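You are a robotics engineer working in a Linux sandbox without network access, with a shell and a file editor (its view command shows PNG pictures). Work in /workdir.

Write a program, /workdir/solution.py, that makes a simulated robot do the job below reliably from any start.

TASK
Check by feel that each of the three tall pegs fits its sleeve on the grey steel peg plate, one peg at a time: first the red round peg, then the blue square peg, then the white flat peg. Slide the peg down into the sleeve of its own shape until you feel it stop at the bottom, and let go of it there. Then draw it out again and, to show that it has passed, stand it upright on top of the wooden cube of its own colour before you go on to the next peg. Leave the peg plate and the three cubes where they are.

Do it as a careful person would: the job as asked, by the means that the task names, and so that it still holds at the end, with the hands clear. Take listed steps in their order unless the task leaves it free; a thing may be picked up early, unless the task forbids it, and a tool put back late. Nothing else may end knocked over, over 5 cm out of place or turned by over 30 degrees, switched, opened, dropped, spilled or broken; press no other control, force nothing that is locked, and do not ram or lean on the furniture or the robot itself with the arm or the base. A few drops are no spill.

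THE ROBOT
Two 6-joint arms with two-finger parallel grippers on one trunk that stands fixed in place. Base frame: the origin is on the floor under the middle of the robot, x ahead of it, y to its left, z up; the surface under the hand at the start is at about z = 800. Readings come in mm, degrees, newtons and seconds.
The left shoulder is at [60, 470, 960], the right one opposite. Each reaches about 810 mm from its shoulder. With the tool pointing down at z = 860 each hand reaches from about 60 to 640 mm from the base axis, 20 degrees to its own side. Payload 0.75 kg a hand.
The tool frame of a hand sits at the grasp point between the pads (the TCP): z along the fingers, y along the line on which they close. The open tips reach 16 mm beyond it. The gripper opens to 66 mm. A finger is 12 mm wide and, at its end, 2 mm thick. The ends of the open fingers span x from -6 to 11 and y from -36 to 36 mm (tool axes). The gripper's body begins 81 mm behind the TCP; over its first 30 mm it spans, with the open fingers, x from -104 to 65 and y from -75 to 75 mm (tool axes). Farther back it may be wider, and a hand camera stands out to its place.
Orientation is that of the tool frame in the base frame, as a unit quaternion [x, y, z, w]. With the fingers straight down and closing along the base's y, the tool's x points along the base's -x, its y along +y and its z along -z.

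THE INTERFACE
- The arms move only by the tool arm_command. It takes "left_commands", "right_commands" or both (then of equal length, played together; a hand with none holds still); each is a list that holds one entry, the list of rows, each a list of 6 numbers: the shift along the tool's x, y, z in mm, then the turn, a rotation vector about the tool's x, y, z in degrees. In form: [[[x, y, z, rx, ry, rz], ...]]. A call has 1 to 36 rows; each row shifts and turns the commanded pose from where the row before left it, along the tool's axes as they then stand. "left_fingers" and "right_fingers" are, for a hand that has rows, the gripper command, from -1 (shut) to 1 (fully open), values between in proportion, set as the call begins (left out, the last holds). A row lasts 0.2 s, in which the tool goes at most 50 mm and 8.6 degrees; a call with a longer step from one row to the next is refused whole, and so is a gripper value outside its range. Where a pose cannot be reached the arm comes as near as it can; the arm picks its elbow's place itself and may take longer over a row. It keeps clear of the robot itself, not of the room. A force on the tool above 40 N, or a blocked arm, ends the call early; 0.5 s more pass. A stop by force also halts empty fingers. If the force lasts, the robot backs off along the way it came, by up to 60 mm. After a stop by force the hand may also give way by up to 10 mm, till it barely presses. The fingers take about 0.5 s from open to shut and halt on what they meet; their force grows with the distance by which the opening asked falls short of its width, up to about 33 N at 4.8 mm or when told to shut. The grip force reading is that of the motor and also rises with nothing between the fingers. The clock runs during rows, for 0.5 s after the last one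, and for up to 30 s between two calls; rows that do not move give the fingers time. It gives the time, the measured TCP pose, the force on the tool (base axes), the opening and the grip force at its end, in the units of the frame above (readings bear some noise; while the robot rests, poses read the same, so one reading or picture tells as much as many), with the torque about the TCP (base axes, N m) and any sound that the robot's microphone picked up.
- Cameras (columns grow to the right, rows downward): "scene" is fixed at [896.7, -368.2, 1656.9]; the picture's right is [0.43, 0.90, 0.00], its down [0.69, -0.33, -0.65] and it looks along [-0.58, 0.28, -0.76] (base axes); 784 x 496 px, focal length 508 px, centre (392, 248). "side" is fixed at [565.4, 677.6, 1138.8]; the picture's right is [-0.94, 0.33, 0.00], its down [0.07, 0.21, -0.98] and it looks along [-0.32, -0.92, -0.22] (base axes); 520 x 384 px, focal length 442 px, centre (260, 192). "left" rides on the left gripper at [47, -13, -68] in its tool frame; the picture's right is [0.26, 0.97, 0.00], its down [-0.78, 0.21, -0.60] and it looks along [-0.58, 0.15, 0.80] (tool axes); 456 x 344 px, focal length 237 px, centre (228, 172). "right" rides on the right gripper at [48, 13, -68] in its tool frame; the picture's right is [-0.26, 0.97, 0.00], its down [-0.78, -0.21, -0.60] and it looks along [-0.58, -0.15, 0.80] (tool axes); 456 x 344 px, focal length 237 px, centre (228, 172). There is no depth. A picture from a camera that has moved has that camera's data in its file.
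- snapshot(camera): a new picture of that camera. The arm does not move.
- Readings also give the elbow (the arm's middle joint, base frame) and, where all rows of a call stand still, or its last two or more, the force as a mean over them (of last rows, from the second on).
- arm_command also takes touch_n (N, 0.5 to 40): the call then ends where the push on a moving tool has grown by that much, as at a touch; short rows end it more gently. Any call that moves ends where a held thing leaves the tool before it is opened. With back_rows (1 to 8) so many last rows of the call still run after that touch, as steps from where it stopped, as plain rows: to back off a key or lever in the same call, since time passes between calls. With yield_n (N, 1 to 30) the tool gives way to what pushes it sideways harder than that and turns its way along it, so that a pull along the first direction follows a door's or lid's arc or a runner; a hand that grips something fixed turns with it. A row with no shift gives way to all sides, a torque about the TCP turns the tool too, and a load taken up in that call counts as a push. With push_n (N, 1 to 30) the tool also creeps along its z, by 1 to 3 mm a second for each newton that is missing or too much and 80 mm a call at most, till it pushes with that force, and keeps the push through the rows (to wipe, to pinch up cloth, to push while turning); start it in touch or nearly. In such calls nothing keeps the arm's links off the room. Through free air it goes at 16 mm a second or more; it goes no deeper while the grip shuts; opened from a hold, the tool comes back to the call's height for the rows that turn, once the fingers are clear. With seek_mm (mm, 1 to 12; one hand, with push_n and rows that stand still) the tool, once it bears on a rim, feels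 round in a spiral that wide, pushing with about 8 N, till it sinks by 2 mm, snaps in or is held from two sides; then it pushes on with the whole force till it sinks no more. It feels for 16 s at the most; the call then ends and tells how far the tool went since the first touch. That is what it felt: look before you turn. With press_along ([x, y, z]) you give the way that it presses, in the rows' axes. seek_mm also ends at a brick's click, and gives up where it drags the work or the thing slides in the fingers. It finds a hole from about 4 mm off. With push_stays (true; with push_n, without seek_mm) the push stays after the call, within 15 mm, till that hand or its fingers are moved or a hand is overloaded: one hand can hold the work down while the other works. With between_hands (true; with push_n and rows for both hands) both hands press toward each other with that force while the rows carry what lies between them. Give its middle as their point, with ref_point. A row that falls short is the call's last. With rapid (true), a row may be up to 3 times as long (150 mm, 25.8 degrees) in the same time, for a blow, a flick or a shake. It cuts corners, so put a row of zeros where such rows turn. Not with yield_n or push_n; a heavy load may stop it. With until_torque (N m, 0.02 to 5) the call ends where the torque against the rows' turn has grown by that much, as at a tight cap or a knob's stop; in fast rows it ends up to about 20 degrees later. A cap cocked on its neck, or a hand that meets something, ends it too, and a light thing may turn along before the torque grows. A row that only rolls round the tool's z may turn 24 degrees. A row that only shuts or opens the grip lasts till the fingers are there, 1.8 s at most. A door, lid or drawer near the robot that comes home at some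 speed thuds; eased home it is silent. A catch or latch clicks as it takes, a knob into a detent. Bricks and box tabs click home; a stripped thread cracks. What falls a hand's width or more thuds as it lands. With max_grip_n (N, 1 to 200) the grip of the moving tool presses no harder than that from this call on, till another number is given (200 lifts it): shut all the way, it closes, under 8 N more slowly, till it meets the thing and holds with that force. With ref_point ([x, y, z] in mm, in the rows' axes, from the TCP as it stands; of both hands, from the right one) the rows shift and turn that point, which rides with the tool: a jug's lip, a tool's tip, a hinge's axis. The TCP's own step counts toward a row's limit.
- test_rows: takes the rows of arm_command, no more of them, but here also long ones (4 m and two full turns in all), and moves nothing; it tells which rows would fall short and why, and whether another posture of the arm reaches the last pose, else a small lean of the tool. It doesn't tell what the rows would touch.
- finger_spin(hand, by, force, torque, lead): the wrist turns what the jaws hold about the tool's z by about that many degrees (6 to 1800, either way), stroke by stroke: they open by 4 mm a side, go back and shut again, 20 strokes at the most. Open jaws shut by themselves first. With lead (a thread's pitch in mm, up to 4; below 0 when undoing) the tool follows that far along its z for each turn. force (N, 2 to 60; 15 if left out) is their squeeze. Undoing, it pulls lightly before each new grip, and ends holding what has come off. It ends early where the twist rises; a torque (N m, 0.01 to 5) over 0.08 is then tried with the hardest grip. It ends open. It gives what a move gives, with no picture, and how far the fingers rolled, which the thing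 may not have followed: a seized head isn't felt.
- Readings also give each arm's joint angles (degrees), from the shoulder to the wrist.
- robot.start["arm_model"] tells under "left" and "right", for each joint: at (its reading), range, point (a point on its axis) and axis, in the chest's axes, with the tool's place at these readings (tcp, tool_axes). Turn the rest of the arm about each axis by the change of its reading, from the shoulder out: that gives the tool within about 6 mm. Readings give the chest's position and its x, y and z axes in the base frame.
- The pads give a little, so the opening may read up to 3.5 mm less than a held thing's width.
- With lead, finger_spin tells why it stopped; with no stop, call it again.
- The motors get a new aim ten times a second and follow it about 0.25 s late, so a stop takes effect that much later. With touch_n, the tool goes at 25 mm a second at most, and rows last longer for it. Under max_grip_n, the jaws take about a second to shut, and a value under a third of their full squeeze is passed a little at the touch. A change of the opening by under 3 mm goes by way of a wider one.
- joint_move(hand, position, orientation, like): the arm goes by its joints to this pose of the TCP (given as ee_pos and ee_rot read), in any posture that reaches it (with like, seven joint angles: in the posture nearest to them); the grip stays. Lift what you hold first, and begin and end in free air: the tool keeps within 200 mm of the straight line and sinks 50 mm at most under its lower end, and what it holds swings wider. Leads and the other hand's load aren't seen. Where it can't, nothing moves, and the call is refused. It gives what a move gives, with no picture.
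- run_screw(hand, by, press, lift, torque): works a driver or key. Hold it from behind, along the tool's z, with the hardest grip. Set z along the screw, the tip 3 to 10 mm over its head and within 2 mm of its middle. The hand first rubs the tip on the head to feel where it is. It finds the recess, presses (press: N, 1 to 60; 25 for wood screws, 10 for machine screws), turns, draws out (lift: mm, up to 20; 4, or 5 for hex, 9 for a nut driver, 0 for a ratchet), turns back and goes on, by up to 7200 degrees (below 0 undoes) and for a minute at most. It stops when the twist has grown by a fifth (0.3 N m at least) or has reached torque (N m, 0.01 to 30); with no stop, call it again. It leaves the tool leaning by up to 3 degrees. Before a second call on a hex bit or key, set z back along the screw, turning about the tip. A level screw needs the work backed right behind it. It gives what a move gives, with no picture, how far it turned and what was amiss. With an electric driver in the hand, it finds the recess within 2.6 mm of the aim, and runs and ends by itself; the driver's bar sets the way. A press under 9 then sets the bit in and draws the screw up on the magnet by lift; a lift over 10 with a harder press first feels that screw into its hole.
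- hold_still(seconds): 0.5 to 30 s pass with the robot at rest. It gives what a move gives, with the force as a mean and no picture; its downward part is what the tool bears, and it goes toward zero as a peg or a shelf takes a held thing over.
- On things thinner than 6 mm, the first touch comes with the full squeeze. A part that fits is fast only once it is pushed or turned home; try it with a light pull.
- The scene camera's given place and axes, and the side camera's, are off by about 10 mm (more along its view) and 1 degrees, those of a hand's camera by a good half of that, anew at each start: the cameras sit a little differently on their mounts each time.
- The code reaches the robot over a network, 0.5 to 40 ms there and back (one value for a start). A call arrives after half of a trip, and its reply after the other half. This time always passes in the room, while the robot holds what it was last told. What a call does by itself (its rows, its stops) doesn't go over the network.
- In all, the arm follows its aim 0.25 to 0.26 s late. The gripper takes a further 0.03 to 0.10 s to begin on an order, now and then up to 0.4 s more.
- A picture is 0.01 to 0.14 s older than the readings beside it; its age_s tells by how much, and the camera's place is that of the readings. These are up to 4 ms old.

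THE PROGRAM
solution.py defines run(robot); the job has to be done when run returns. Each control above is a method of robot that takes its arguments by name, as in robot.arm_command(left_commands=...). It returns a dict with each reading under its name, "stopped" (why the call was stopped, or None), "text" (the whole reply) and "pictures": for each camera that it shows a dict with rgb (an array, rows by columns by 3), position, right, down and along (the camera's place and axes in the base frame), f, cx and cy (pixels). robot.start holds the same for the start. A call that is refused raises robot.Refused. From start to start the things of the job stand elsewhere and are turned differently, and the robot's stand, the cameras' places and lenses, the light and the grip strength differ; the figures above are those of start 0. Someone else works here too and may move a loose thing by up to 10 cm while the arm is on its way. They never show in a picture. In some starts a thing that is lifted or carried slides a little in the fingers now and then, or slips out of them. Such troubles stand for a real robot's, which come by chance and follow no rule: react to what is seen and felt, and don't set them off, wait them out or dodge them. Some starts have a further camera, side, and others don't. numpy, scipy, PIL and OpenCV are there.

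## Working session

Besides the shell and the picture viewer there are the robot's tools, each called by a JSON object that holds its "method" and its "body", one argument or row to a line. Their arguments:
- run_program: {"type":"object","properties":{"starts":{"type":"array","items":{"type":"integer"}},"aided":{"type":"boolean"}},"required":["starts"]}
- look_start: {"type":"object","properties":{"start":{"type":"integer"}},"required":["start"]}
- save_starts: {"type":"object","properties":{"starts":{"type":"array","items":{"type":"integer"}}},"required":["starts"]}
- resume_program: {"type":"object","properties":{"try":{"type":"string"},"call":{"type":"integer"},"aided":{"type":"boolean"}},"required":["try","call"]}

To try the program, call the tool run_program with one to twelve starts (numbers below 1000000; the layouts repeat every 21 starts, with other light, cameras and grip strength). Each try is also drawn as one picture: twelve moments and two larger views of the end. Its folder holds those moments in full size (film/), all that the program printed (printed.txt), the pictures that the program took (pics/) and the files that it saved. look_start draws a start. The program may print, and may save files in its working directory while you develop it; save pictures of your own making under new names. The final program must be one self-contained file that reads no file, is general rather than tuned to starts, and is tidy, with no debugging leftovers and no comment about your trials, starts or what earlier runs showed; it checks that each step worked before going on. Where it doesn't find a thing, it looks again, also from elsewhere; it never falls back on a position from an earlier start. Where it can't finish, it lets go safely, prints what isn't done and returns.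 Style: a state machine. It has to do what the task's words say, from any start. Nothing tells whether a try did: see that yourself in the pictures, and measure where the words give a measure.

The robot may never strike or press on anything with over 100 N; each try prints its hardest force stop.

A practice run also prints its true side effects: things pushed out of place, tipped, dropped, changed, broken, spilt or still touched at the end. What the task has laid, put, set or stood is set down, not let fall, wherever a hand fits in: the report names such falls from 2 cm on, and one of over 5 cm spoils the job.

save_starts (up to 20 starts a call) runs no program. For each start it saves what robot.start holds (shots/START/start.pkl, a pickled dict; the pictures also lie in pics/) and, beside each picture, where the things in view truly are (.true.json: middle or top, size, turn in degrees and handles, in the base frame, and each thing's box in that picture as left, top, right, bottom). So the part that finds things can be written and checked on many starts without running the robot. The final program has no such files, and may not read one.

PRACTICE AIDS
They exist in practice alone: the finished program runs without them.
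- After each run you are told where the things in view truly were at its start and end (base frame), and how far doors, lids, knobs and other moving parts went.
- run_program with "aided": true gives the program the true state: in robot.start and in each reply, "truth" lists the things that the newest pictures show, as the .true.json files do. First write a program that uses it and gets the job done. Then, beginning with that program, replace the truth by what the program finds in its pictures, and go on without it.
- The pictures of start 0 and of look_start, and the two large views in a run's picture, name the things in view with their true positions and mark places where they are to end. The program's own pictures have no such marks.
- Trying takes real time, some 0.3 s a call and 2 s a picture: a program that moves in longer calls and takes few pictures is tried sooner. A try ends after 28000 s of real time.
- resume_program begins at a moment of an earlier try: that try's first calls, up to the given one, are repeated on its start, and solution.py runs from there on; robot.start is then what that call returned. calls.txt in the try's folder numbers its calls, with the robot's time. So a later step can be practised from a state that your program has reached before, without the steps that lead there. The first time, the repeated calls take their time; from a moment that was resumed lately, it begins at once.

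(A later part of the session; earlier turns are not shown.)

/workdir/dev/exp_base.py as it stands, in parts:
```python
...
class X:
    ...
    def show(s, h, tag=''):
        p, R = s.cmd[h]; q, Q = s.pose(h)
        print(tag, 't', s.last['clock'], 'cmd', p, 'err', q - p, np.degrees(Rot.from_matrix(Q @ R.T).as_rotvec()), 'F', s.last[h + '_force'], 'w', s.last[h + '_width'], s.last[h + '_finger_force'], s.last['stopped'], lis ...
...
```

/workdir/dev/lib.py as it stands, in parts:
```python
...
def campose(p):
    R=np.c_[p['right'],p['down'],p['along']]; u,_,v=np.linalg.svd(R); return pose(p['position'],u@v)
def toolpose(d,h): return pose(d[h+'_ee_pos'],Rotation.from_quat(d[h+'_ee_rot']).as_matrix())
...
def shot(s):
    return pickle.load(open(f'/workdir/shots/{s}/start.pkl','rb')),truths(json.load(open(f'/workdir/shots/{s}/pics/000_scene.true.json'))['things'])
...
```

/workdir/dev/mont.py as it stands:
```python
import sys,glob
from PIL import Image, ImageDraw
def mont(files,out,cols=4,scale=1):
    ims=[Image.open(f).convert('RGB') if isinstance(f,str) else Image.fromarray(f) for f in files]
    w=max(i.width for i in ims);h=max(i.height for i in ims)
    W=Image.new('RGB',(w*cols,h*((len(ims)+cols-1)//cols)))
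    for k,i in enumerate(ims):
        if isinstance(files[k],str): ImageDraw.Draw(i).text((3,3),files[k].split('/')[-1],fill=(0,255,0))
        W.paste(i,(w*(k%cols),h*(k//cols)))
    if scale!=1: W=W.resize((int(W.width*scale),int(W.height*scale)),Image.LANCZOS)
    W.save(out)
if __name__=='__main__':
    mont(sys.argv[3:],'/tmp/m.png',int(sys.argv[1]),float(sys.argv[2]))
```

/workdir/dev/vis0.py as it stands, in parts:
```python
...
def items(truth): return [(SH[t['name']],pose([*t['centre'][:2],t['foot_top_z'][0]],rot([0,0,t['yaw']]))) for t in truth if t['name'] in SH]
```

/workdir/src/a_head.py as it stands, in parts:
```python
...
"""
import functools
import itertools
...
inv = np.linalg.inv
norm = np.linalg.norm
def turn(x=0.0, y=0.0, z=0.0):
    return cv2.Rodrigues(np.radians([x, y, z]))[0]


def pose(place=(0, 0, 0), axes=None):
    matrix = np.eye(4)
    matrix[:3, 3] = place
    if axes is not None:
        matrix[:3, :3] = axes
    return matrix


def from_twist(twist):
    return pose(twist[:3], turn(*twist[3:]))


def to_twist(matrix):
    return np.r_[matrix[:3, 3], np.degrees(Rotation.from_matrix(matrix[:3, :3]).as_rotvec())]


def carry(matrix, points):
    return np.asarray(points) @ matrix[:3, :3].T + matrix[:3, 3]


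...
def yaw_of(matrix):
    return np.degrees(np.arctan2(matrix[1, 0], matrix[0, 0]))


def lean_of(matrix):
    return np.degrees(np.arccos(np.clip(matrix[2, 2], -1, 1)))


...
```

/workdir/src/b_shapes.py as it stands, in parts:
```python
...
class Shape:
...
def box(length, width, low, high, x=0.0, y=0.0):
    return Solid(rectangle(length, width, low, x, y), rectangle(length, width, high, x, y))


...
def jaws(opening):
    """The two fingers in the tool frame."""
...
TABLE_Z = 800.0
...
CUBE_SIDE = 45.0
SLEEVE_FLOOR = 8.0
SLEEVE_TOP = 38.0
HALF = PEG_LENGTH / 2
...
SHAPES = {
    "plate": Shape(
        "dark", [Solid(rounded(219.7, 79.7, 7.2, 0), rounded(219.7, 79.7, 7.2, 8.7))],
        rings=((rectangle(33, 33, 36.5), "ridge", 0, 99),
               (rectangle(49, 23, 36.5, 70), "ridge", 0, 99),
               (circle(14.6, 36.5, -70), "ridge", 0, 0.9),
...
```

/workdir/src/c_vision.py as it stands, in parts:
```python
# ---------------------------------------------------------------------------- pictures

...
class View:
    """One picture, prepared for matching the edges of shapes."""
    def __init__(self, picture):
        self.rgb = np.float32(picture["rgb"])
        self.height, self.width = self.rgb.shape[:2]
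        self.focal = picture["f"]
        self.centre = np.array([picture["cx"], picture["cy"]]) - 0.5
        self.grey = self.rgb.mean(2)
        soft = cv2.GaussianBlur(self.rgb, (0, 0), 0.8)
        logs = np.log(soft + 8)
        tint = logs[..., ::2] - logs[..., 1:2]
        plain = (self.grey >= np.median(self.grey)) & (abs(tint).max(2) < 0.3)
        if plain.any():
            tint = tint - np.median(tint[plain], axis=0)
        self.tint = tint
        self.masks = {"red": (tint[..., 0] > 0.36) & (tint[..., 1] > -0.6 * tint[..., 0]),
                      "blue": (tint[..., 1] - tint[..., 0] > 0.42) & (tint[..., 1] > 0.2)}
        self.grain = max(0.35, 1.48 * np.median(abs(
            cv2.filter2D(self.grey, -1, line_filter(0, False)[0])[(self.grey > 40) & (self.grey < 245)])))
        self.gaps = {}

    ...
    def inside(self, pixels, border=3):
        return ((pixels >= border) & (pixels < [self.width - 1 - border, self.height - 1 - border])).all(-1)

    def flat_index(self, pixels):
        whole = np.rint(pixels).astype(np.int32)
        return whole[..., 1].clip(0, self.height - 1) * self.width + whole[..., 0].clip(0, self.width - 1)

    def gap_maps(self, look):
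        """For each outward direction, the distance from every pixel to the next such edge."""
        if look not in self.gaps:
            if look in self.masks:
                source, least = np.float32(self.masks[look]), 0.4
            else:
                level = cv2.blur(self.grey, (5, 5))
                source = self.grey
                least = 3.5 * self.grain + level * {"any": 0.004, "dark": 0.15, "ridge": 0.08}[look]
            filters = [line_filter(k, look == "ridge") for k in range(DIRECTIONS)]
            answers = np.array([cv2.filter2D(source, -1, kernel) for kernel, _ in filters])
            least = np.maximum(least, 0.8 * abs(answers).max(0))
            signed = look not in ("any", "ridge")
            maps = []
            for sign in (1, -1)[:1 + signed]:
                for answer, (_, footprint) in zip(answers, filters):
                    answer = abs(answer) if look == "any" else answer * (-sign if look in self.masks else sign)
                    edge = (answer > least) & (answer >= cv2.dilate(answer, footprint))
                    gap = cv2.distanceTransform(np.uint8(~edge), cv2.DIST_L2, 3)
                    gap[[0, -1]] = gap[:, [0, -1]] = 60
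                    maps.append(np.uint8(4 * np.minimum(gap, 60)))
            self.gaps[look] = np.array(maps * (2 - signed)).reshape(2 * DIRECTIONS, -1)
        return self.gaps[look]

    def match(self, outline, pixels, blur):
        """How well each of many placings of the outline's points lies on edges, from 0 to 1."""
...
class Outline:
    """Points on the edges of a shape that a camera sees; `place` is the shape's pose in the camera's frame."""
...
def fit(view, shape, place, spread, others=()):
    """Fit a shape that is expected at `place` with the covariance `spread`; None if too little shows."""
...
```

```bash
cd /workdir && cat > src/d_kin.py <<'E'
# ---------------------------------------------------------------------------- kinematics

SIDES = {"left": 1, "right": -1}
SHOULDERS = {hand: np.array([60.0, 470.0 * side, 960.0]) for hand, side in SIDES.items()}
ELBOW_OFFSET, UPPER_ARM, FOREARM, HAND_LENGTH = 59.55, 300.0, 300.0, 199.7
POINTING_DOWN = np.diag([-1.0, 1.0, -1.0])

LINKS = tuple(Shape("dark", [], screens=screens) for screens in (
    (box(90, 90, -130, 340, 10),),
    (box(80, 80, -90, 330),),
    (box(169, 150, -140, -81, -19.5), box(80, 80, -230, -140), box(50, 120, -81, 10))))


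def link_poses(hand, joints):
    """Poses of the upper arm, the forearm and the tool."""
    upper = pose(SHOULDERS[hand], turn(z=joints[0]) @ turn(y=joints[1]))
    fore = upper @ pose((ELBOW_OFFSET, 0, UPPER_ARM), turn(y=joints[2]))
    wrist = fore @ pose((0, 0, FOREARM), turn(z=joints[3]) @ turn(y=joints[4]))
    return upper, fore, wrist @ pose((0, 0, HAND_LENGTH), turn(z=joints[5]))


def tool_pose(hand, joints):
    return link_poses(hand, joints)[2]


def wrist_of(hand, tool):
    return tool[:3, 3] - HAND_LENGTH * tool[:3, 2] - SHOULDERS[hand]


def joints_for(hand, tool):
    """Joint angles with the elbow up; a pose out of reach gives the stretched arm."""
    wrist = wrist_of(hand, tool)
    upper, crank = np.hypot(ELBOW_OFFSET, UPPER_ARM), np.arctan2(ELBOW_OFFSET, UPPER_ARM)
    span = min(norm(wrist), upper + FOREARM - 2)
    bend = np.arccos((span ** 2 - upper ** 2 - FOREARM ** 2) / (2 * upper * FOREARM))
    rise = np.arccos((span ** 2 + upper ** 2 - FOREARM ** 2) / (2 * upper * span))
    waist, shoulder, elbow = np.degrees([
        np.arctan2(wrist[1], wrist[0]), np.arctan2(norm(wrist[:2]), wrist[2]) - rise - crank, bend + crank])
    rest = (turn(z=waist) @ turn(y=shoulder + elbow)).T @ tool[:3, :3]
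    return np.array([waist, shoulder, elbow, *np.degrees([
        np.arctan2(rest[1, 2], rest[0, 2]), np.arccos(min(rest[2, 2], 1)), np.arctan2(rest[2, 1], -rest[2, 0])])])


def hand_axes(heading, tilt):
    """Fingers down, then tilted toward the heading; they close across it."""
    return turn(z=heading) @ turn(y=-tilt) @ POINTING_DOWN


E
python3 - <<'E'
s=open('/workdir/src/c_vision.py').read()
s+='''def cover(view, shape, place):
    """The pixels that a shape covers."""
    mask = np.zeros((view.height, view.width), np.uint8)
    for solid in (*shape.solids, *shape.screens):
        corners = carry(place, solid.corners)
        if corners[:, 2].max() > 5:
            cv2.fillConvexPoly(mask, cv2.convexHull(np.int32(view.pixels(corners).clip(-3e4, 3e4).round())), 1)
    return mask > 0


def colour_share(view, shape, place, others):
    """The share of a shape's uncovered pixels that have its colour."""
    own = cv2.erode(np.uint8(cover(view, shape, place)), np.ones((3, 3))) > 0
    free = own.copy()
    for other, other_place in others:
        free &= ~cover(view, other, other_place)
    return view.masks[shape.look][free].mean() if free.sum() > 20 else 0.0


def candidates(view, camera, shape, rests, area, free, count=5):
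    """The poses that match best among the rests, shifted all over the area (x and y limits)."""
    back = inv(camera)
    allowed = (cv2.blur(np.float32(view.masks[shape.look]), (7, 7)) > 0.3).ravel()
    known = np.float32(~free).ravel()
    step = 3.0
    tile = np.c_[np.mgrid[-10:10, -10:10].reshape(2, -1).T * step, np.zeros(400)]
    found = []
    for x, y in itertools.product(*(np.arange(low + 30, high + 30, 20 * step) for low, high in area)):
        for rest in rests:
            centres = carry(back, tile + (x, y, rest[2, 3]))
            pixels = view.pixels(centres)
            keep = view.inside(pixels) & allowed[view.flat_index(pixels)] & (centres[:, 2] > 40)
            if not keep.any():
                continue
            middle = tile[keep].mean(0) + (x, y, 0)
            place = back @ pose(middle) @ rest
            outline = Outline(view, shape, place, spacing=max(3.0, 6 * view.focal / place[2, 3]))
            if len(outline) < 12:
                continue
            shifts = tile[keep] + (x, y, 0) - middle
            pixels = view.pixels(np.float32(outline.points) + np.float32(shifts @ back[:3, :3].T)[:, None])
            blur = max(1.5, 0.7 * step * view.focal / place[2, 3])
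            score = view.match(outline, pixels, blur) - 0.3 * known[view.flat_index(pixels)].mean(1) ** 2
            found.append((score.max() * outline.shown ** 0.5, pose(middle + shifts[score.argmax()]) @ rest))
    best = []
    for _, place in sorted(found, key=lambda item: -item[0]):
        if sum(norm(place[:3, 3] - other[:3, 3]) < 20 for other in best) < 2:
            best.append(place)
        if len(best) == count:
            break
    return best


'''
s=s.replace('''        self.grain = max(''','''        coloured = self.masks["red"] | self.masks["blue"]
        pale = soft.mean(2) > 0.45 * np.percentile(self.grey, 80)
        self.masks.update(any=pale & (abs(tint).max(2) < 0.22), dark=~coloured)
        self.grain = max(''')
s=s.replace("        self.tint = tint\n","")
s=s.replace("            if look in self.masks:\n","            coloured = look in (\"red\", \"blue\")\n            if coloured:\n").replace("-sign if look in self.masks else sign","-sign if coloured else sign")
open('/workdir/src/c_vision.py','w').write(s)
s=open('/workdir/src/b_shapes.py').read()
s=s.replace("SLEEVE_FLOOR = 8.0","SLEEVE_FLOOR = 10.0")
open('/workdir/src/b_shapes.py','w').write(s)
E
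cat > src/e_world.py <<'E'
# ---------------------------------------------------------------------------- what is believed

WORK_AREA = ((170, 770), (-570, 570))
STANDING = np.array([4, 4, 0.1, 0.1, 0.1, 8])   # standard deviations of a thing just found
FALLEN = np.array([4, 4, 4, 6, 6, 6])
PLAY = np.array([0.7, 0.7, 0.7, 0.25, 0.25, 0.25])
ARM_ERRORS = {"mount": (3.5, 3.5, 8, 0.5, 0.5, 0.5), "joints": (1.1, 0.5, 0.6, 3, 1.4, 2.4),
              "base": (3, 3, 2.5), "tool": (1.3, 1, 1.3, 0.2, 0.2, 0.2), "play": PLAY}


def upright_rests(name, base=TABLE_Z):
    height = base + {"plate": 0, "cube": CUBE_SIDE / 2, "peg": HALF}[name.split()[-1]]
    step = 5 if name == "plate" else 15
    return [pose((0, 0, height), turn(z=yaw)) for yaw in np.arange(0, SHAPES[name].period or 1, step)]


def lying_rests(name):
    size = np.ptp(SHAPES[name].solids[0].corners, axis=0)
    sides = {round(size[0]): 0, round(size[1]): 90}
    return [pose((0, 0, TABLE_Z + height / 2), turn(z=yaw) @ turn(y=90) @ turn(z=roll))
            for height, roll in sides.items() for yaw in range(0, 180, 10)]


class World:
    """A Kalman filter over the errors of the cameras and arms and the poses of the things."""

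    def __init__(self, start):
        deviations = {"scene": (8, 8, 18, 1, 1, 1), "table": (4,)}
        deviations.update({(hand, part): value for hand in SIDES for part, value in ARM_ERRORS.items()})
        deviations.update({name: STANDING for name in SHAPES})
        ends = np.cumsum([len(value) for value in deviations.values()])
        self.slots = {key: np.arange(end - len(value), end) for (key, value), end in zip(deviations.items(), ends)}
        self.state = np.zeros(ends[-1])
        self.spread = np.diag(np.concatenate(list(deviations.values())) ** 2.0)
        self.anchors = {}   # name: pose on which its state builds
        self.holders = {}   # name: hand that holds it
        self.joints = {hand: joints_for(hand, read_tool(start, hand)) for hand in SIDES}
        self.openings = {hand: start[f"{hand}_width"] for hand in SIDES}
        self.mounts = {hand: inv(read_tool(start, hand)) @ read_camera(start["pictures"][hand]) for hand in SIDES}
        self.mounts["scene"] = read_camera(start["pictures"]["scene"])

    def part(self, key):
        return self.state[self.slots[key]]

    def base_error(self, hand):
        return pose(self.part((hand, "base")) + (0, 0, *self.part("table")))

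    def tool_error(self, hand):
        return from_twist(self.part((hand, "tool")) + self.part((hand, "play")))

    def tool(self, hand):
        """Where the tool truly is."""
        joints = self.joints[hand] + self.part((hand, "joints"))
        return self.base_error(hand) @ tool_pose(hand, joints) @ self.tool_error(hand)

    def readings_for(self, hand, tool):
        """What the joints read when the tool truly is at this pose."""
        nominal = inv(self.base_error(hand)) @ tool @ inv(self.tool_error(hand))
        return joints_for(hand, nominal) - self.part((hand, "joints"))

    def camera(self, camera):
        if camera == "scene":
            return self.mounts[camera] @ from_twist(self.part(camera))
        return self.tool(camera) @ self.mounts[camera] @ from_twist(self.part((camera, "mount")))

    def place(self, name):
        """The pose of a thing, or of a hand's fingers."""
        if name in SIDES:
            return self.tool(name)
        own = self.anchors[name] @ from_twist(self.part(name))
        return self.tool(self.holders[name]) @ own if name in self.holders else own

    def shape(self, name):
        return jaws(round(self.openings[name], 1)) if name in SIDES else SHAPES[name]

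    def put(self, name, place, deviations, holder=None):
        """Start afresh with a thing at this place, on its own or in a hand."""
        self.holders.pop(name, None)
        self.anchors[name] = place
        if holder:
            self.holders[name] = holder
            self.anchors[name] = inv(self.tool(holder)) @ place
        self.fade(name, 0.0, deviations)

    def forget(self, name):
        self.anchors.pop(name, None)
        self.holders.pop(name, None)

    def fade(self, key, kept, deviations):
        slot = self.slots[key]
        self.state[slot] *= kept
        self.spread[slot] *= kept
        self.spread[:, slot] *= kept
        self.spread[slot, slot] += (1 - kept ** 2) * np.square(deviations)

    def take_readings(self, reply):
        for hand in SIDES:
            joints = joints_for(hand, read_tool(reply, hand))
            self.fade((hand, "play"), 0.97 * np.exp(-norm(joints - self.joints[hand]) / 25), PLAY)
            self.joints[hand] = joints
            self.openings[hand] = reply[f"{hand}_width"]

    def seen_from(self, camera, name):
        """A thing's pose in a camera's frame, and how its twist depends on the state."""
        keys = ["scene", "table"] + [name] * (name in SHAPES)
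        keys += [(hand, part) for hand in {camera, self.holders.get(name)} & set(SIDES) for part in ARM_ERRORS]
        place = inv(self.camera(camera)) @ self.place(name)
        slopes = np.zeros((6, len(self.state)))
        for index in np.concatenate([self.slots[key] for key in keys]):
            self.state[index] += 0.01
            slopes[:, index] = to_twist(inv(self.camera(camera) @ place) @ self.place(name)) / 0.01
            self.state[index] -= 0.01
        return place, slopes

    def in_the_way(self, camera, name):
        """All other shapes that a camera may see, with their poses in its frame."""
        shapes = [(self.shape(other), self.place(other))
                  for other in (*self.anchors, *SIDES) if other != name]
        for hand in set(SIDES) - {camera}:
            shapes += zip(LINKS, link_poses(hand, self.joints[hand]))
        back = inv(self.camera(camera))
        return [(shape, back @ place) for shape, place in shapes]

    def sight(self, view, camera, name):
        """Fit a thing near where it is believed to be; None unless it is clearly there."""
        place, slopes = self.seen_from(camera, name)
        shape, others = self.shape(name), self.in_the_way(camera, name)
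        sighting = fit(view, shape, place, slopes @ self.spread @ slopes.T + model_error(view, shape, place), others)
        if sighting is None or sighting.points < 20 or sighting.surprise > 5.5:
            return None
        if sighting.support < (0.45 if shape.look == "any" else 0.55):
            return None
        if name in SHAPES and colour_share(view, shape, sighting.place, others) < 0.6:
            return None
        return sighting

    def learn(self, view, camera, name, sighting):
        """Update the state with a sighting."""
        damping = inv(np.eye(6) + sighting.information @ model_error(view, self.shape(name), sighting.place))
        information, pull = damping @ sighting.information, damping @ sighting.pull
        before = self.state.copy()
        for _ in range(2):
            place, slopes = self.seen_from(camera, name)
            gain = self.spread @ slopes.T @ inv(np.eye(6) + information @ slopes @ self.spread @ slopes.T)
            miss = to_twist(inv(place) @ sighting.place) + slopes @ (self.state - before)
            self.state = before + gain @ (pull + information @ miss)
        self.spread -= gain @ information @ slopes @ self.spread
        self.spread = (self.spread + self.spread.T) / 2

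    def shown(self, view, camera, name):
        """The share of a thing's outline that the picture ought to show."""
        place = inv(self.camera(camera)) @ self.place(name)
        return Outline(view, self.shape(name), place, self.in_the_way(camera, name)).shown

    def confirm(self, view, camera, name):
        sighting = self.sight(view, camera, name)
        if sighting:
            self.learn(view, camera, name, sighting)
        return sighting is not None

    def find(self, view, camera, name, rests, area=WORK_AREA):
        """Search a picture for a thing; the belief about it changes only if it is found."""
        free = np.ones((view.height, view.width), bool)
        for shape, place in self.in_the_way(camera, name):
            free &= ~cover(view, shape, place)
        best, best_score = None, 0.58 if SHAPES[name].look == "any" else 0.62
        for place in candidates(view, self.camera(camera), SHAPES[name], rests, area, free):
            trial = copy.deepcopy(self)
            deviations = STANDING if lean_of(place) < 10 else FALLEN
            trial.put(name, place, deviations)
            sighting = trial.sight(view, camera, name)
            if sighting and not trial.overlaps(name):
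                score = sighting.support * min(1.0, 0.3 + trial.shown(view, camera, name))
                if score > best_score:
                    best, best_score = (place, deviations, sighting), score
        if best:
            self.put(name, *best[:2])
            self.learn(view, camera, name, best[2])
        return best is not None

    def room(self, points, ignored=()):
        """The least distance from these points to the things that stand about."""
        least = np.inf
        for name in set(self.anchors) - set(self.holders) - set(ignored):
            local = carry(inv(self.place(name)), points)
            local = local[norm(local, axis=1) < (170 if name == "plate" else 90)]
            for solid in (*SHAPES[name].solids, *SHAPES[name].screens):
                least = min(least, solid.distance(local).min(initial=np.inf))
        return least

    def overlaps(self, name):
        core = SHAPES[name].solids[0].corners * np.array([0, 0.4, 0.8])[:, None, None]
        return self.room(carry(self.place(name), core.reshape(-1, 3)), [name]) < -3


def model_error(view, shape, place):
    """The covariance of the twist that blur and rounded edges may add to a sighting."""
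    size = np.median(np.ptp(np.vstack([solid.corners for solid in shape.solids]), axis=0))
    distance = norm(place[:3, 3])
    blur = np.hypot(0.15, 0.25 * distance / view.focal)
    ray = place[:3, :3].T @ place[:3, 3] * blur / size
    error = np.diag(np.repeat([blur, np.degrees(blur / max(size, 50)) / 1.5], 3) ** 2)
    error[:3, :3] += np.outer(ray, ray)
    return error


def read_tool(reply, hand):
    return pose(reply[f"{hand}_ee_pos"], Rotation.from_quat(reply[f"{hand}_ee_rot"]).as_matrix())


def read_camera(picture):
    axes = np.c_[picture["right"], picture["down"], picture["along"]]
    return pose(picture["position"], Rotation.from_matrix(axes).as_matrix())


E
sed -i 's/^import functools/import copy\nimport functools/' src/a_head.py
cat > dev/t_find.py <<'E'
import sys; sys.path.insert(0,'dev')
from lib import *
import lib
log=[]
_s=World.sight
def sight(self,v,c,n):
    r=_s(self,v,c,n); log.append((self.place(n)[:2,3],r.support if r else 0)); return r
World.sight=sight
for s in map(int,sys.argv[1:]):
    d,T=shot(s); w=World(d); t=time.time(); v=View(d['pictures']['scene']); o=[]
    for n in SHAPES:
        log.clear(); ok=w.find(v,'scene',n,upright_rests(n))
        good=[x for p,x in log if norm(p-w.place(n)[:2,3])<12] if ok else [0]; bad=[x for p,x in log if not ok or norm(p-w.place(n)[:2,3])>=12]
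        o.append('%.2f/%.2f'%(max(good+[0]),max(bad+[0])))
    A=T['plate']@inv(w.place('plate')) if 'plate' in w.anchors else np.eye(4)
    for i,n in enumerate(SHAPES):
        if n in w.anchors:
            P=A@w.place(n) if i else w.place(n); per=SHAPES[n].period or 1e-3
            o[i]+=' %4.1f %4.1f'%(norm(P[:2,3]-T[n][:2,3]),(yaw_of(P)-yaw_of(T[n])+per/2)%per-per/2)
        else: o[i]+=' MISSING  '
    print('%2d'%s,'|'.join(o),[int(w.confirm(View(d['pictures'][h]),h,h)) for h in SIDES],'%.0fs'%(time.time()-t),flush=True)
E
export OMP_NUM_THREADS=1; (python3 dev/t_find.py $(seq 0 9) > /tmp/o1 2>&1 & python3 dev/t_find.py $(seq 10 19) > /tmp/o2 2>&1; wait); cat /tmp/o1 /tmp/o2
```

```text
 0 0.99/0.99 26.2  1.4|0.99/0.98  0.5 -0.2|0.98/0.00  0.5  0.1|0.98/0.99  1.1 -0.0|0.98/0.00  1.6  0.7|0.95/0.47  1.1  0.4|0.92/0.62  1.0 -0.3 [1, 1] 34s
 1 0.99/0.99 18.2  1.2|0.96/0.95  2.8  0.5|0.96/0.55  1.8  0.5|0.96/0.94  0.8 -0.0|0.95/0.62  1.9  2.1|0.96/0.58  1.3  0.0|0.93/0.58  1.2  0.4 [1, 1] 30s
 2 0.98/0.98 43.8 -0.0|1.00/1.00  0.5  0.0|0.99/0.00  2.4 -0.7|0.00/0.00 MISSING  |0.98/0.98  2.6  1.0|0.91/0.56  2.2  0.6|0.93/0.93  2.5  0.7 [1, 1] 32s
 3 0.95/0.94  9.0  0.0|0.95/0.00  2.0  0.8|0.95/0.00  2.3 -0.3|0.95/0.00  0.9  0.0|0.98/0.00  1.5 -2.4|0.90/0.48  1.8 -0.2|0.92/0.62  2.0 -0.3 [1, 1] 28s
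 4 0.97/0.97 43.6 -1.8|0.95/0.00  0.2  0.0|0.95/0.00  1.3 -1.5|0.95/0.95  2.3 -0.0|0.93/0.92  2.1 -2.4|0.77/0.55  5.2 -1.7|0.92/0.89 608.5 -83.9 [1, 1] 31s
 5 0.97/0.97 24.9 -0.8|0.94/0.00  1.5 -0.1|0.99/0.00  0.7  0.7|0.00/0.00 MISSING  |0.91/0.92  1.7 -2.0|0.95/0.67  1.7  0.2|0.77/0.59  1.5 -3.0 [1, 1] 30s
 6 0.99/0.98 24.7 -0.3|0.98/0.98  1.5 -0.8|0.99/0.00  1.6 -0.8|0.00/0.00 MISSING  |0.94/0.00  3.0  2.1|0.84/0.00  2.8 -0.0|0.86/0.61  4.5  1.3 [1, 1] 31s
 7 0.98/0.97  7.6  0.3|0.95/0.92  1.3  0.0|0.94/0.00  2.1 -0.0|0.95/0.00  1.4 -0.0|0.96/0.95  1.7  1.7|0.91/0.70  2.5 -0.7|0.91/0.72  2.9  3.2 [1, 1] 37s
 8 0.94/0.93 35.4  0.6|0.84/0.83  1.6  0.2|0.89/0.00  0.3 -2.2|0.94/0.00  1.4 -0.0|0.94/0.95  2.3 -2.2|0.81/0.78  0.7 -0.2|0.95/0.92 429.7 -40.9 [1, 1] 34s
 9 0.99/0.62 27.2 -0.5|0.99/0.99  0.6 -0.1|0.95/0.00  1.3  0.5|0.95/0.94  0.6  0.0|0.98/0.00  1.1 -1.9|0.89/0.88 555.4 -5.6|0.92/0.89 568.0 21.4 [1, 1] 30s
10 0.99/0.99 14.1 -1.0|0.99/0.00  1.4 -0.0|0.94/0.00  1.3 -0.1|0.96/0.97  1.2 -0.0|0.95/0.00  0.9  2.8|0.94/0.54  1.2 -0.2|0.91/0.86  0.8  0.0 [1, 1] 32s
11 0.99/0.99 24.9 -1.1|0.95/0.00  3.7  0.1|0.95/0.00  3.6  0.1|0.94/0.97  5.2 -0.0|0.93/0.00  2.2  2.0|0.92/0.91  0.5 -2.1|0.90/0.58  4.1  0.3 [1, 1] 36s
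12 0.99/0.84 33.0 -0.1|0.95/0.94  3.1  0.7|0.98/0.00  1.5 -0.4|0.93/0.62  1.0  0.0|0.90/0.00  1.2 -0.2|0.89/0.00  2.8  0.4|0.86/0.52  2.6 -0.3 [1, 1] 30s
13 0.87/0.87 29.8  3.5|0.96/0.95  3.8  0.7|0.97/0.00  2.6  0.5|0.91/0.00  3.0  0.0|0.99/0.63  2.0  3.2|0.90/0.86  0.4 -0.1|0.90/0.88 445.5 10.4 [1, 1] 24s
14 1.00/1.00 14.9  1.2|0.95/0.00  0.5 -0.3|0.93/0.00  1.5  0.7|0.98/0.98  0.7  0.0|0.98/0.00  1.9 -0.3|0.91/0.79  1.4  0.8|0.96/0.94 490.6 55.0 [1, 1] 33s
15 0.98/0.98 11.9 -2.0|0.92/0.00  2.0 -0.1|0.95/0.00  2.2  0.1|0.96/0.95  1.2 -0.0|0.99/0.98  1.5 -0.6|0.83/0.59  2.1  0.4|0.88/0.56  1.8  1.2 [1, 1] 28s
16 0.99/0.99 37.5  1.1|0.00/0.93  1.3 -0.0|0.99/0.00  1.4 -0.2|0.98/0.99  2.4 -0.0|0.95/0.00  1.7  0.6|0.95/0.64  3.6  0.3|0.91/0.78  2.4 -0.1 [1, 1] 29s
17 0.99/0.99 24.7  1.0|1.00/0.96  1.8  0.5|0.96/0.96  0.5  0.7|0.93/0.91  0.6 -0.0|0.00/0.00 MISSING  |0.94/0.86  1.5  0.6|0.93/0.86 445.2 88.4 [1, 1] 34s
18 0.97/0.97 61.7  2.4|0.98/0.00  1.9 -0.1|0.95/0.00  2.2  0.2|0.96/0.00  2.7 -0.0|0.94/0.68  3.5 -1.0|0.90/0.67  3.2 -0.1|0.94/0.94  2.8  0.6 [1, 1] 23s
19 0.96/0.95 22.6 -0.9|0.00/0.96  2.8 -0.3|0.97/0.00  3.0  0.9|0.85/0.00  1.2 -0.0|0.93/0.93  1.0 -1.9|0.87/0.00  2.2 -0.2|0.94/0.93  3.7  4.0 [1, 1] 31s
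```

```bash
cd /workdir && ls -la . src dev runs && cat src/a_head.py src/b_shapes.py
```

```text
.:
total 44
drwxr-xr-x  8 agent agent 4096 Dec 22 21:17 .
drwxr-xr-x 22 root  root  4096 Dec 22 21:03 ..
drwxr-xr-x  2 agent agent 4096 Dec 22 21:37 dev
drwxr-xr-x  2 agent agent 4096 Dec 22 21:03 pics
-rw-r--r--  1 agent agent  660 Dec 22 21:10 reach.py
drwxr-xr-x  7 agent agent 4096 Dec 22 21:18 runs
drwxr-xr-x 22 agent agent 4096 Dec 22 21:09 shots
-rw-r--r--  1 agent agent 4044 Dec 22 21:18 solution.py
drwxr-xr-x  2 agent agent 4096 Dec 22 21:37 src
drwxr-xr-x  3 agent agent 4096 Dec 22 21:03 start0
-rw-r--r--  1 agent agent  695 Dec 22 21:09 tab.py

dev:
total 44
drwxr-xr-x 2 agent agent 4096 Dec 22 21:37 .
drwxr-xr-x 8 agent agent 4096 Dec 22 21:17 ..
-rw-r--r-- 1 agent agent 3891 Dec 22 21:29 ba.py
-rw-r--r-- 1 agent agent 2467 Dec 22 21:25 calib.py
-rw-r--r-- 1 agent agent 1818 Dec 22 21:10 exp_base.py
-rw-r--r-- 1 agent agent  790 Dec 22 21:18 kin0.py
-rw-r--r-- 1 agent agent 1391 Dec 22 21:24 lib.py
-rw-r--r-- 1 agent agent  683 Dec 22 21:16 mont.py
-rw-r--r-- 1 agent agent 1653 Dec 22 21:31 reg.py
-rw-r--r-- 1 agent agent 1092 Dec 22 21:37 t_find.py
-rw-r--r-- 1 agent agent 3300 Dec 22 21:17 vis0.py

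runs:
total 28
drwxr-xr-x 7 agent agent 4096 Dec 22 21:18 .
drwxr-xr-x 8 agent agent 4096 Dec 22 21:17 ..
drwxr-xr-x 4 agent agent 4096 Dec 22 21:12 002_start0
drwxr-xr-x 4 agent agent 4096 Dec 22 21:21 003_start1
drwxr-xr-x 4 agent agent 4096 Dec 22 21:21 003_start11
drwxr-xr-x 4 agent agent 4096 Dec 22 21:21 003_start16
drwxr-xr-x 4 agent agent 4096 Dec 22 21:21 003_start7

src:
total 52
drwxr-xr-x 2 agent agent  4096 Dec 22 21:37 .
drwxr-xr-x 8 agent agent  4096 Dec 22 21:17 ..
-rw-r--r-- 1 agent agent  1367 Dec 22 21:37 a_head.py
-rw-r--r-- 1 agent agent  4723 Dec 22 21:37 b_shapes.py
-rw-r--r-- 1 agent agent 15496 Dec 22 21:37 c_vision.py
-rw-r--r-- 1 agent agent  2139 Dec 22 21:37 d_kin.py
-rw-r--r-- 1 agent agent 10483 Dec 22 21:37 e_world.py
"""Try three pegs in their sleeves by feel and stand each on the cube of its colour.

Units are mm, degrees, newtons and seconds. A pose is a 4 x 4 matrix; a twist is a shift
followed by a rotation vector.
"""
import copy
import functools
import itertools
from dataclasses import dataclass

import cv2
import numpy as np
from scipy.spatial.transform import Rotation

# ---------------------------------------------------------------------------- geometry

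inv = np.linalg.inv
norm = np.linalg.norm


def turn(x=0.0, y=0.0, z=0.0):
    return cv2.Rodrigues(np.radians([x, y, z]))[0]


def pose(place=(0, 0, 0), axes=None):
    matrix = np.eye(4)
    matrix[:3, 3] = place
    if axes is not None:
        matrix[:3, :3] = axes
    return matrix


def from_twist(twist):
    return pose(twist[:3], turn(*twist[3:]))


def to_twist(matrix):
    return np.r_[matrix[:3, 3], np.degrees(Rotation.from_matrix(matrix[:3, :3]).as_rotvec())]


def carry(matrix, points):
    return np.asarray(points) @ matrix[:3, :3].T + matrix[:3, 3]


def raised(matrix, height):
    return pose((0, 0, height)) @ matrix


def yaw_of(matrix):
    return np.degrees(np.arctan2(matrix[1, 0], matrix[0, 0]))


def lean_of(matrix):
    return np.degrees(np.arccos(np.clip(matrix[2, 2], -1, 1)))


def unit(vectors):
    return vectors / np.maximum(norm(vectors, axis=-1, keepdims=True), 1e-9)


# ---------------------------------------------------------------------------- shapes

def rectangle(length, width, z, x=0.0, y=0.0):
    signs = np.array([[1, -1, 0], [1, 1, 0], [-1, 1, 0], [-1, -1, 0]])
    return signs * [length / 2, width / 2, 0] + [x, y, z]


def circle(radius, z, x=0.0, corners=24):
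    angle = np.arange(corners) * 2 * np.pi / corners
    return np.c_[x + radius * np.cos(angle), radius * np.sin(angle), np.full(corners, z)]


def rounded(length, width, radius, z):
    arcs = np.roll(circle(radius, 0, corners=12), 3, axis=0)
    centres = rectangle(length - 2 * radius, width - 2 * radius, z)
    return np.vstack([centre + arcs[np.arange(3 * k, 3 * k + 4) % 12]
                      for k, centre in enumerate(centres)])


class Solid:
    """A convex body between two rings of corners."""

    def __init__(self, low, high):
        count = len(low)
        index = np.arange(count)
        next_low, next_high = np.roll(low, -1, axis=0), np.roll(high, -1, axis=0)
        sides = unit(np.cross(next_low - low, high - low))
        self.corners = np.vstack([low, high])
        self.normals = np.vstack([sides, [0, 0, -1], [0, 0, 1]])
        self.levels = np.r_[(sides * low).sum(1), -low[0, 2], high[0, 2]]
        self.starts = np.vstack([low, high, low])
        self.ends = np.vstack([next_low, next_high, high])
        self.faces = np.c_[np.tile(index, 3),
                           np.r_[index * 0 + count, index * 0 + count + 1, (index - 1) % count]]
        self.sharp = np.r_[np.ones(2 * count, bool), np.full(count, count == 4)]

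    def edges(self, eye):
        """Masks of the edges on the silhouette and of the creases inside it."""
        one, other = (self.normals @ eye > self.levels)[self.faces].T
        return one ^ other, one & other & self.sharp

    def hides(self, eye, points, margin):
        room = self.levels + margin - self.normals @ eye
        rate = (points - eye) @ self.normals.T
        share = room / np.where(abs(rate) < 1e-9, 1e-9, rate)
        enter = np.where(rate <= -1e-9, share, 0).max(1, initial=0)
        leave = np.where(rate > -1e-9, share, 1).min(1, initial=1)
        return enter < leave

    def distance(self, points):
        return (points @ self.normals.T - self.levels).max(-1)


@dataclass(eq=False)
class Shape:
    look: str               # how its silhouette shows: red, blue, dark or any
    solids: list
    period: float = 360.0   # the turn about z that maps it onto itself; 0 if round
    rings: tuple = ()       # further lines: (corners, look, fewest and most px per mm)
    screens: tuple = ()     # solids that hide what lies behind them but are not matched


def box(length, width, low, high, x=0.0, y=0.0):
    return Solid(rectangle(length, width, low, x, y), rectangle(length, width, high, x, y))


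@functools.cache
def jaws(opening):
    """The two fingers in the tool frame."""
    wedges, roots = [], []
    for side in (-1, 1):
        tip, waist, knuckle, bulge, root = (
            rectangle(length, thickness, z, x, side * (opening / 2 + recess + thickness / 2))
            for z, x, length, recess, thickness in FINGER_SECTIONS)
        wedges.append(Solid(waist, tip))
        roots += [Solid(bulge, knuckle), Solid(root, bulge)]
    return Shape("dark", wedges, screens=tuple(roots))


# z, middle and length along x, distance from the gripping plane, thickness
FINGER_SECTIONS = ((15.6, 4.9, 9.9, 0.05, 1.7), (-36.5, 0.8, 39.2, 5.2, 19.5),
                   (-34, 0.9, 41, 3.8, 21.5), (-48, 4, 56, 5, 38), (-66, 3, 58, 6, 38))
TABLE_Z = 800.0
PEG_LENGTH = 75.0
CUBE_SIDE = 45.0
SLEEVE_FLOOR = 10.0
SLEEVE_TOP = 38.0
HALF = PEG_LENGTH / 2

# The sizes are those of the silhouettes, which rounded edges make a little smaller than the parts.
SHAPES = {
    "plate": Shape(
        "dark", [Solid(rounded(219.7, 79.7, 7.2, 0), rounded(219.7, 79.7, 7.2, 8.7))],
        rings=((rectangle(33, 33, 36.5), "ridge", 0, 99),
               (rectangle(49, 23, 36.5, 70), "ridge", 0, 99),
               (circle(14.6, 36.5, -70), "ridge", 0, 0.9),
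               (circle(12.1, 37.3, -70), "any", 0.9, 99),
               (circle(17.1, 37.3, -70), "any", 0.9, 99)),
        screens=(Solid(circle(17, 9, -70), circle(17, 36.5, -70)),
                 box(38, 38, 9, 36.5), box(54, 28, 9, 36.5, 70))),
    "red cube": Shape("red", [box(43.8, 43.8, -21.9, 21.9)], 90),
    "blue cube": Shape("blue", [box(43.8, 43.8, -21.9, 21.9)], 90),
    "red peg": Shape("red", [Solid(circle(10.3, -37), circle(10.3, 37))], 0),
    "blue peg": Shape("blue", [box(24.2, 24.2, -37, 37)], 90),
    "white cube": Shape("any", [box(43.8, 43.8, -21.9, 21.9)], 90),
    "white peg": Shape("any", [box(40.3, 14.1, -37, 37)], 180),
}
```

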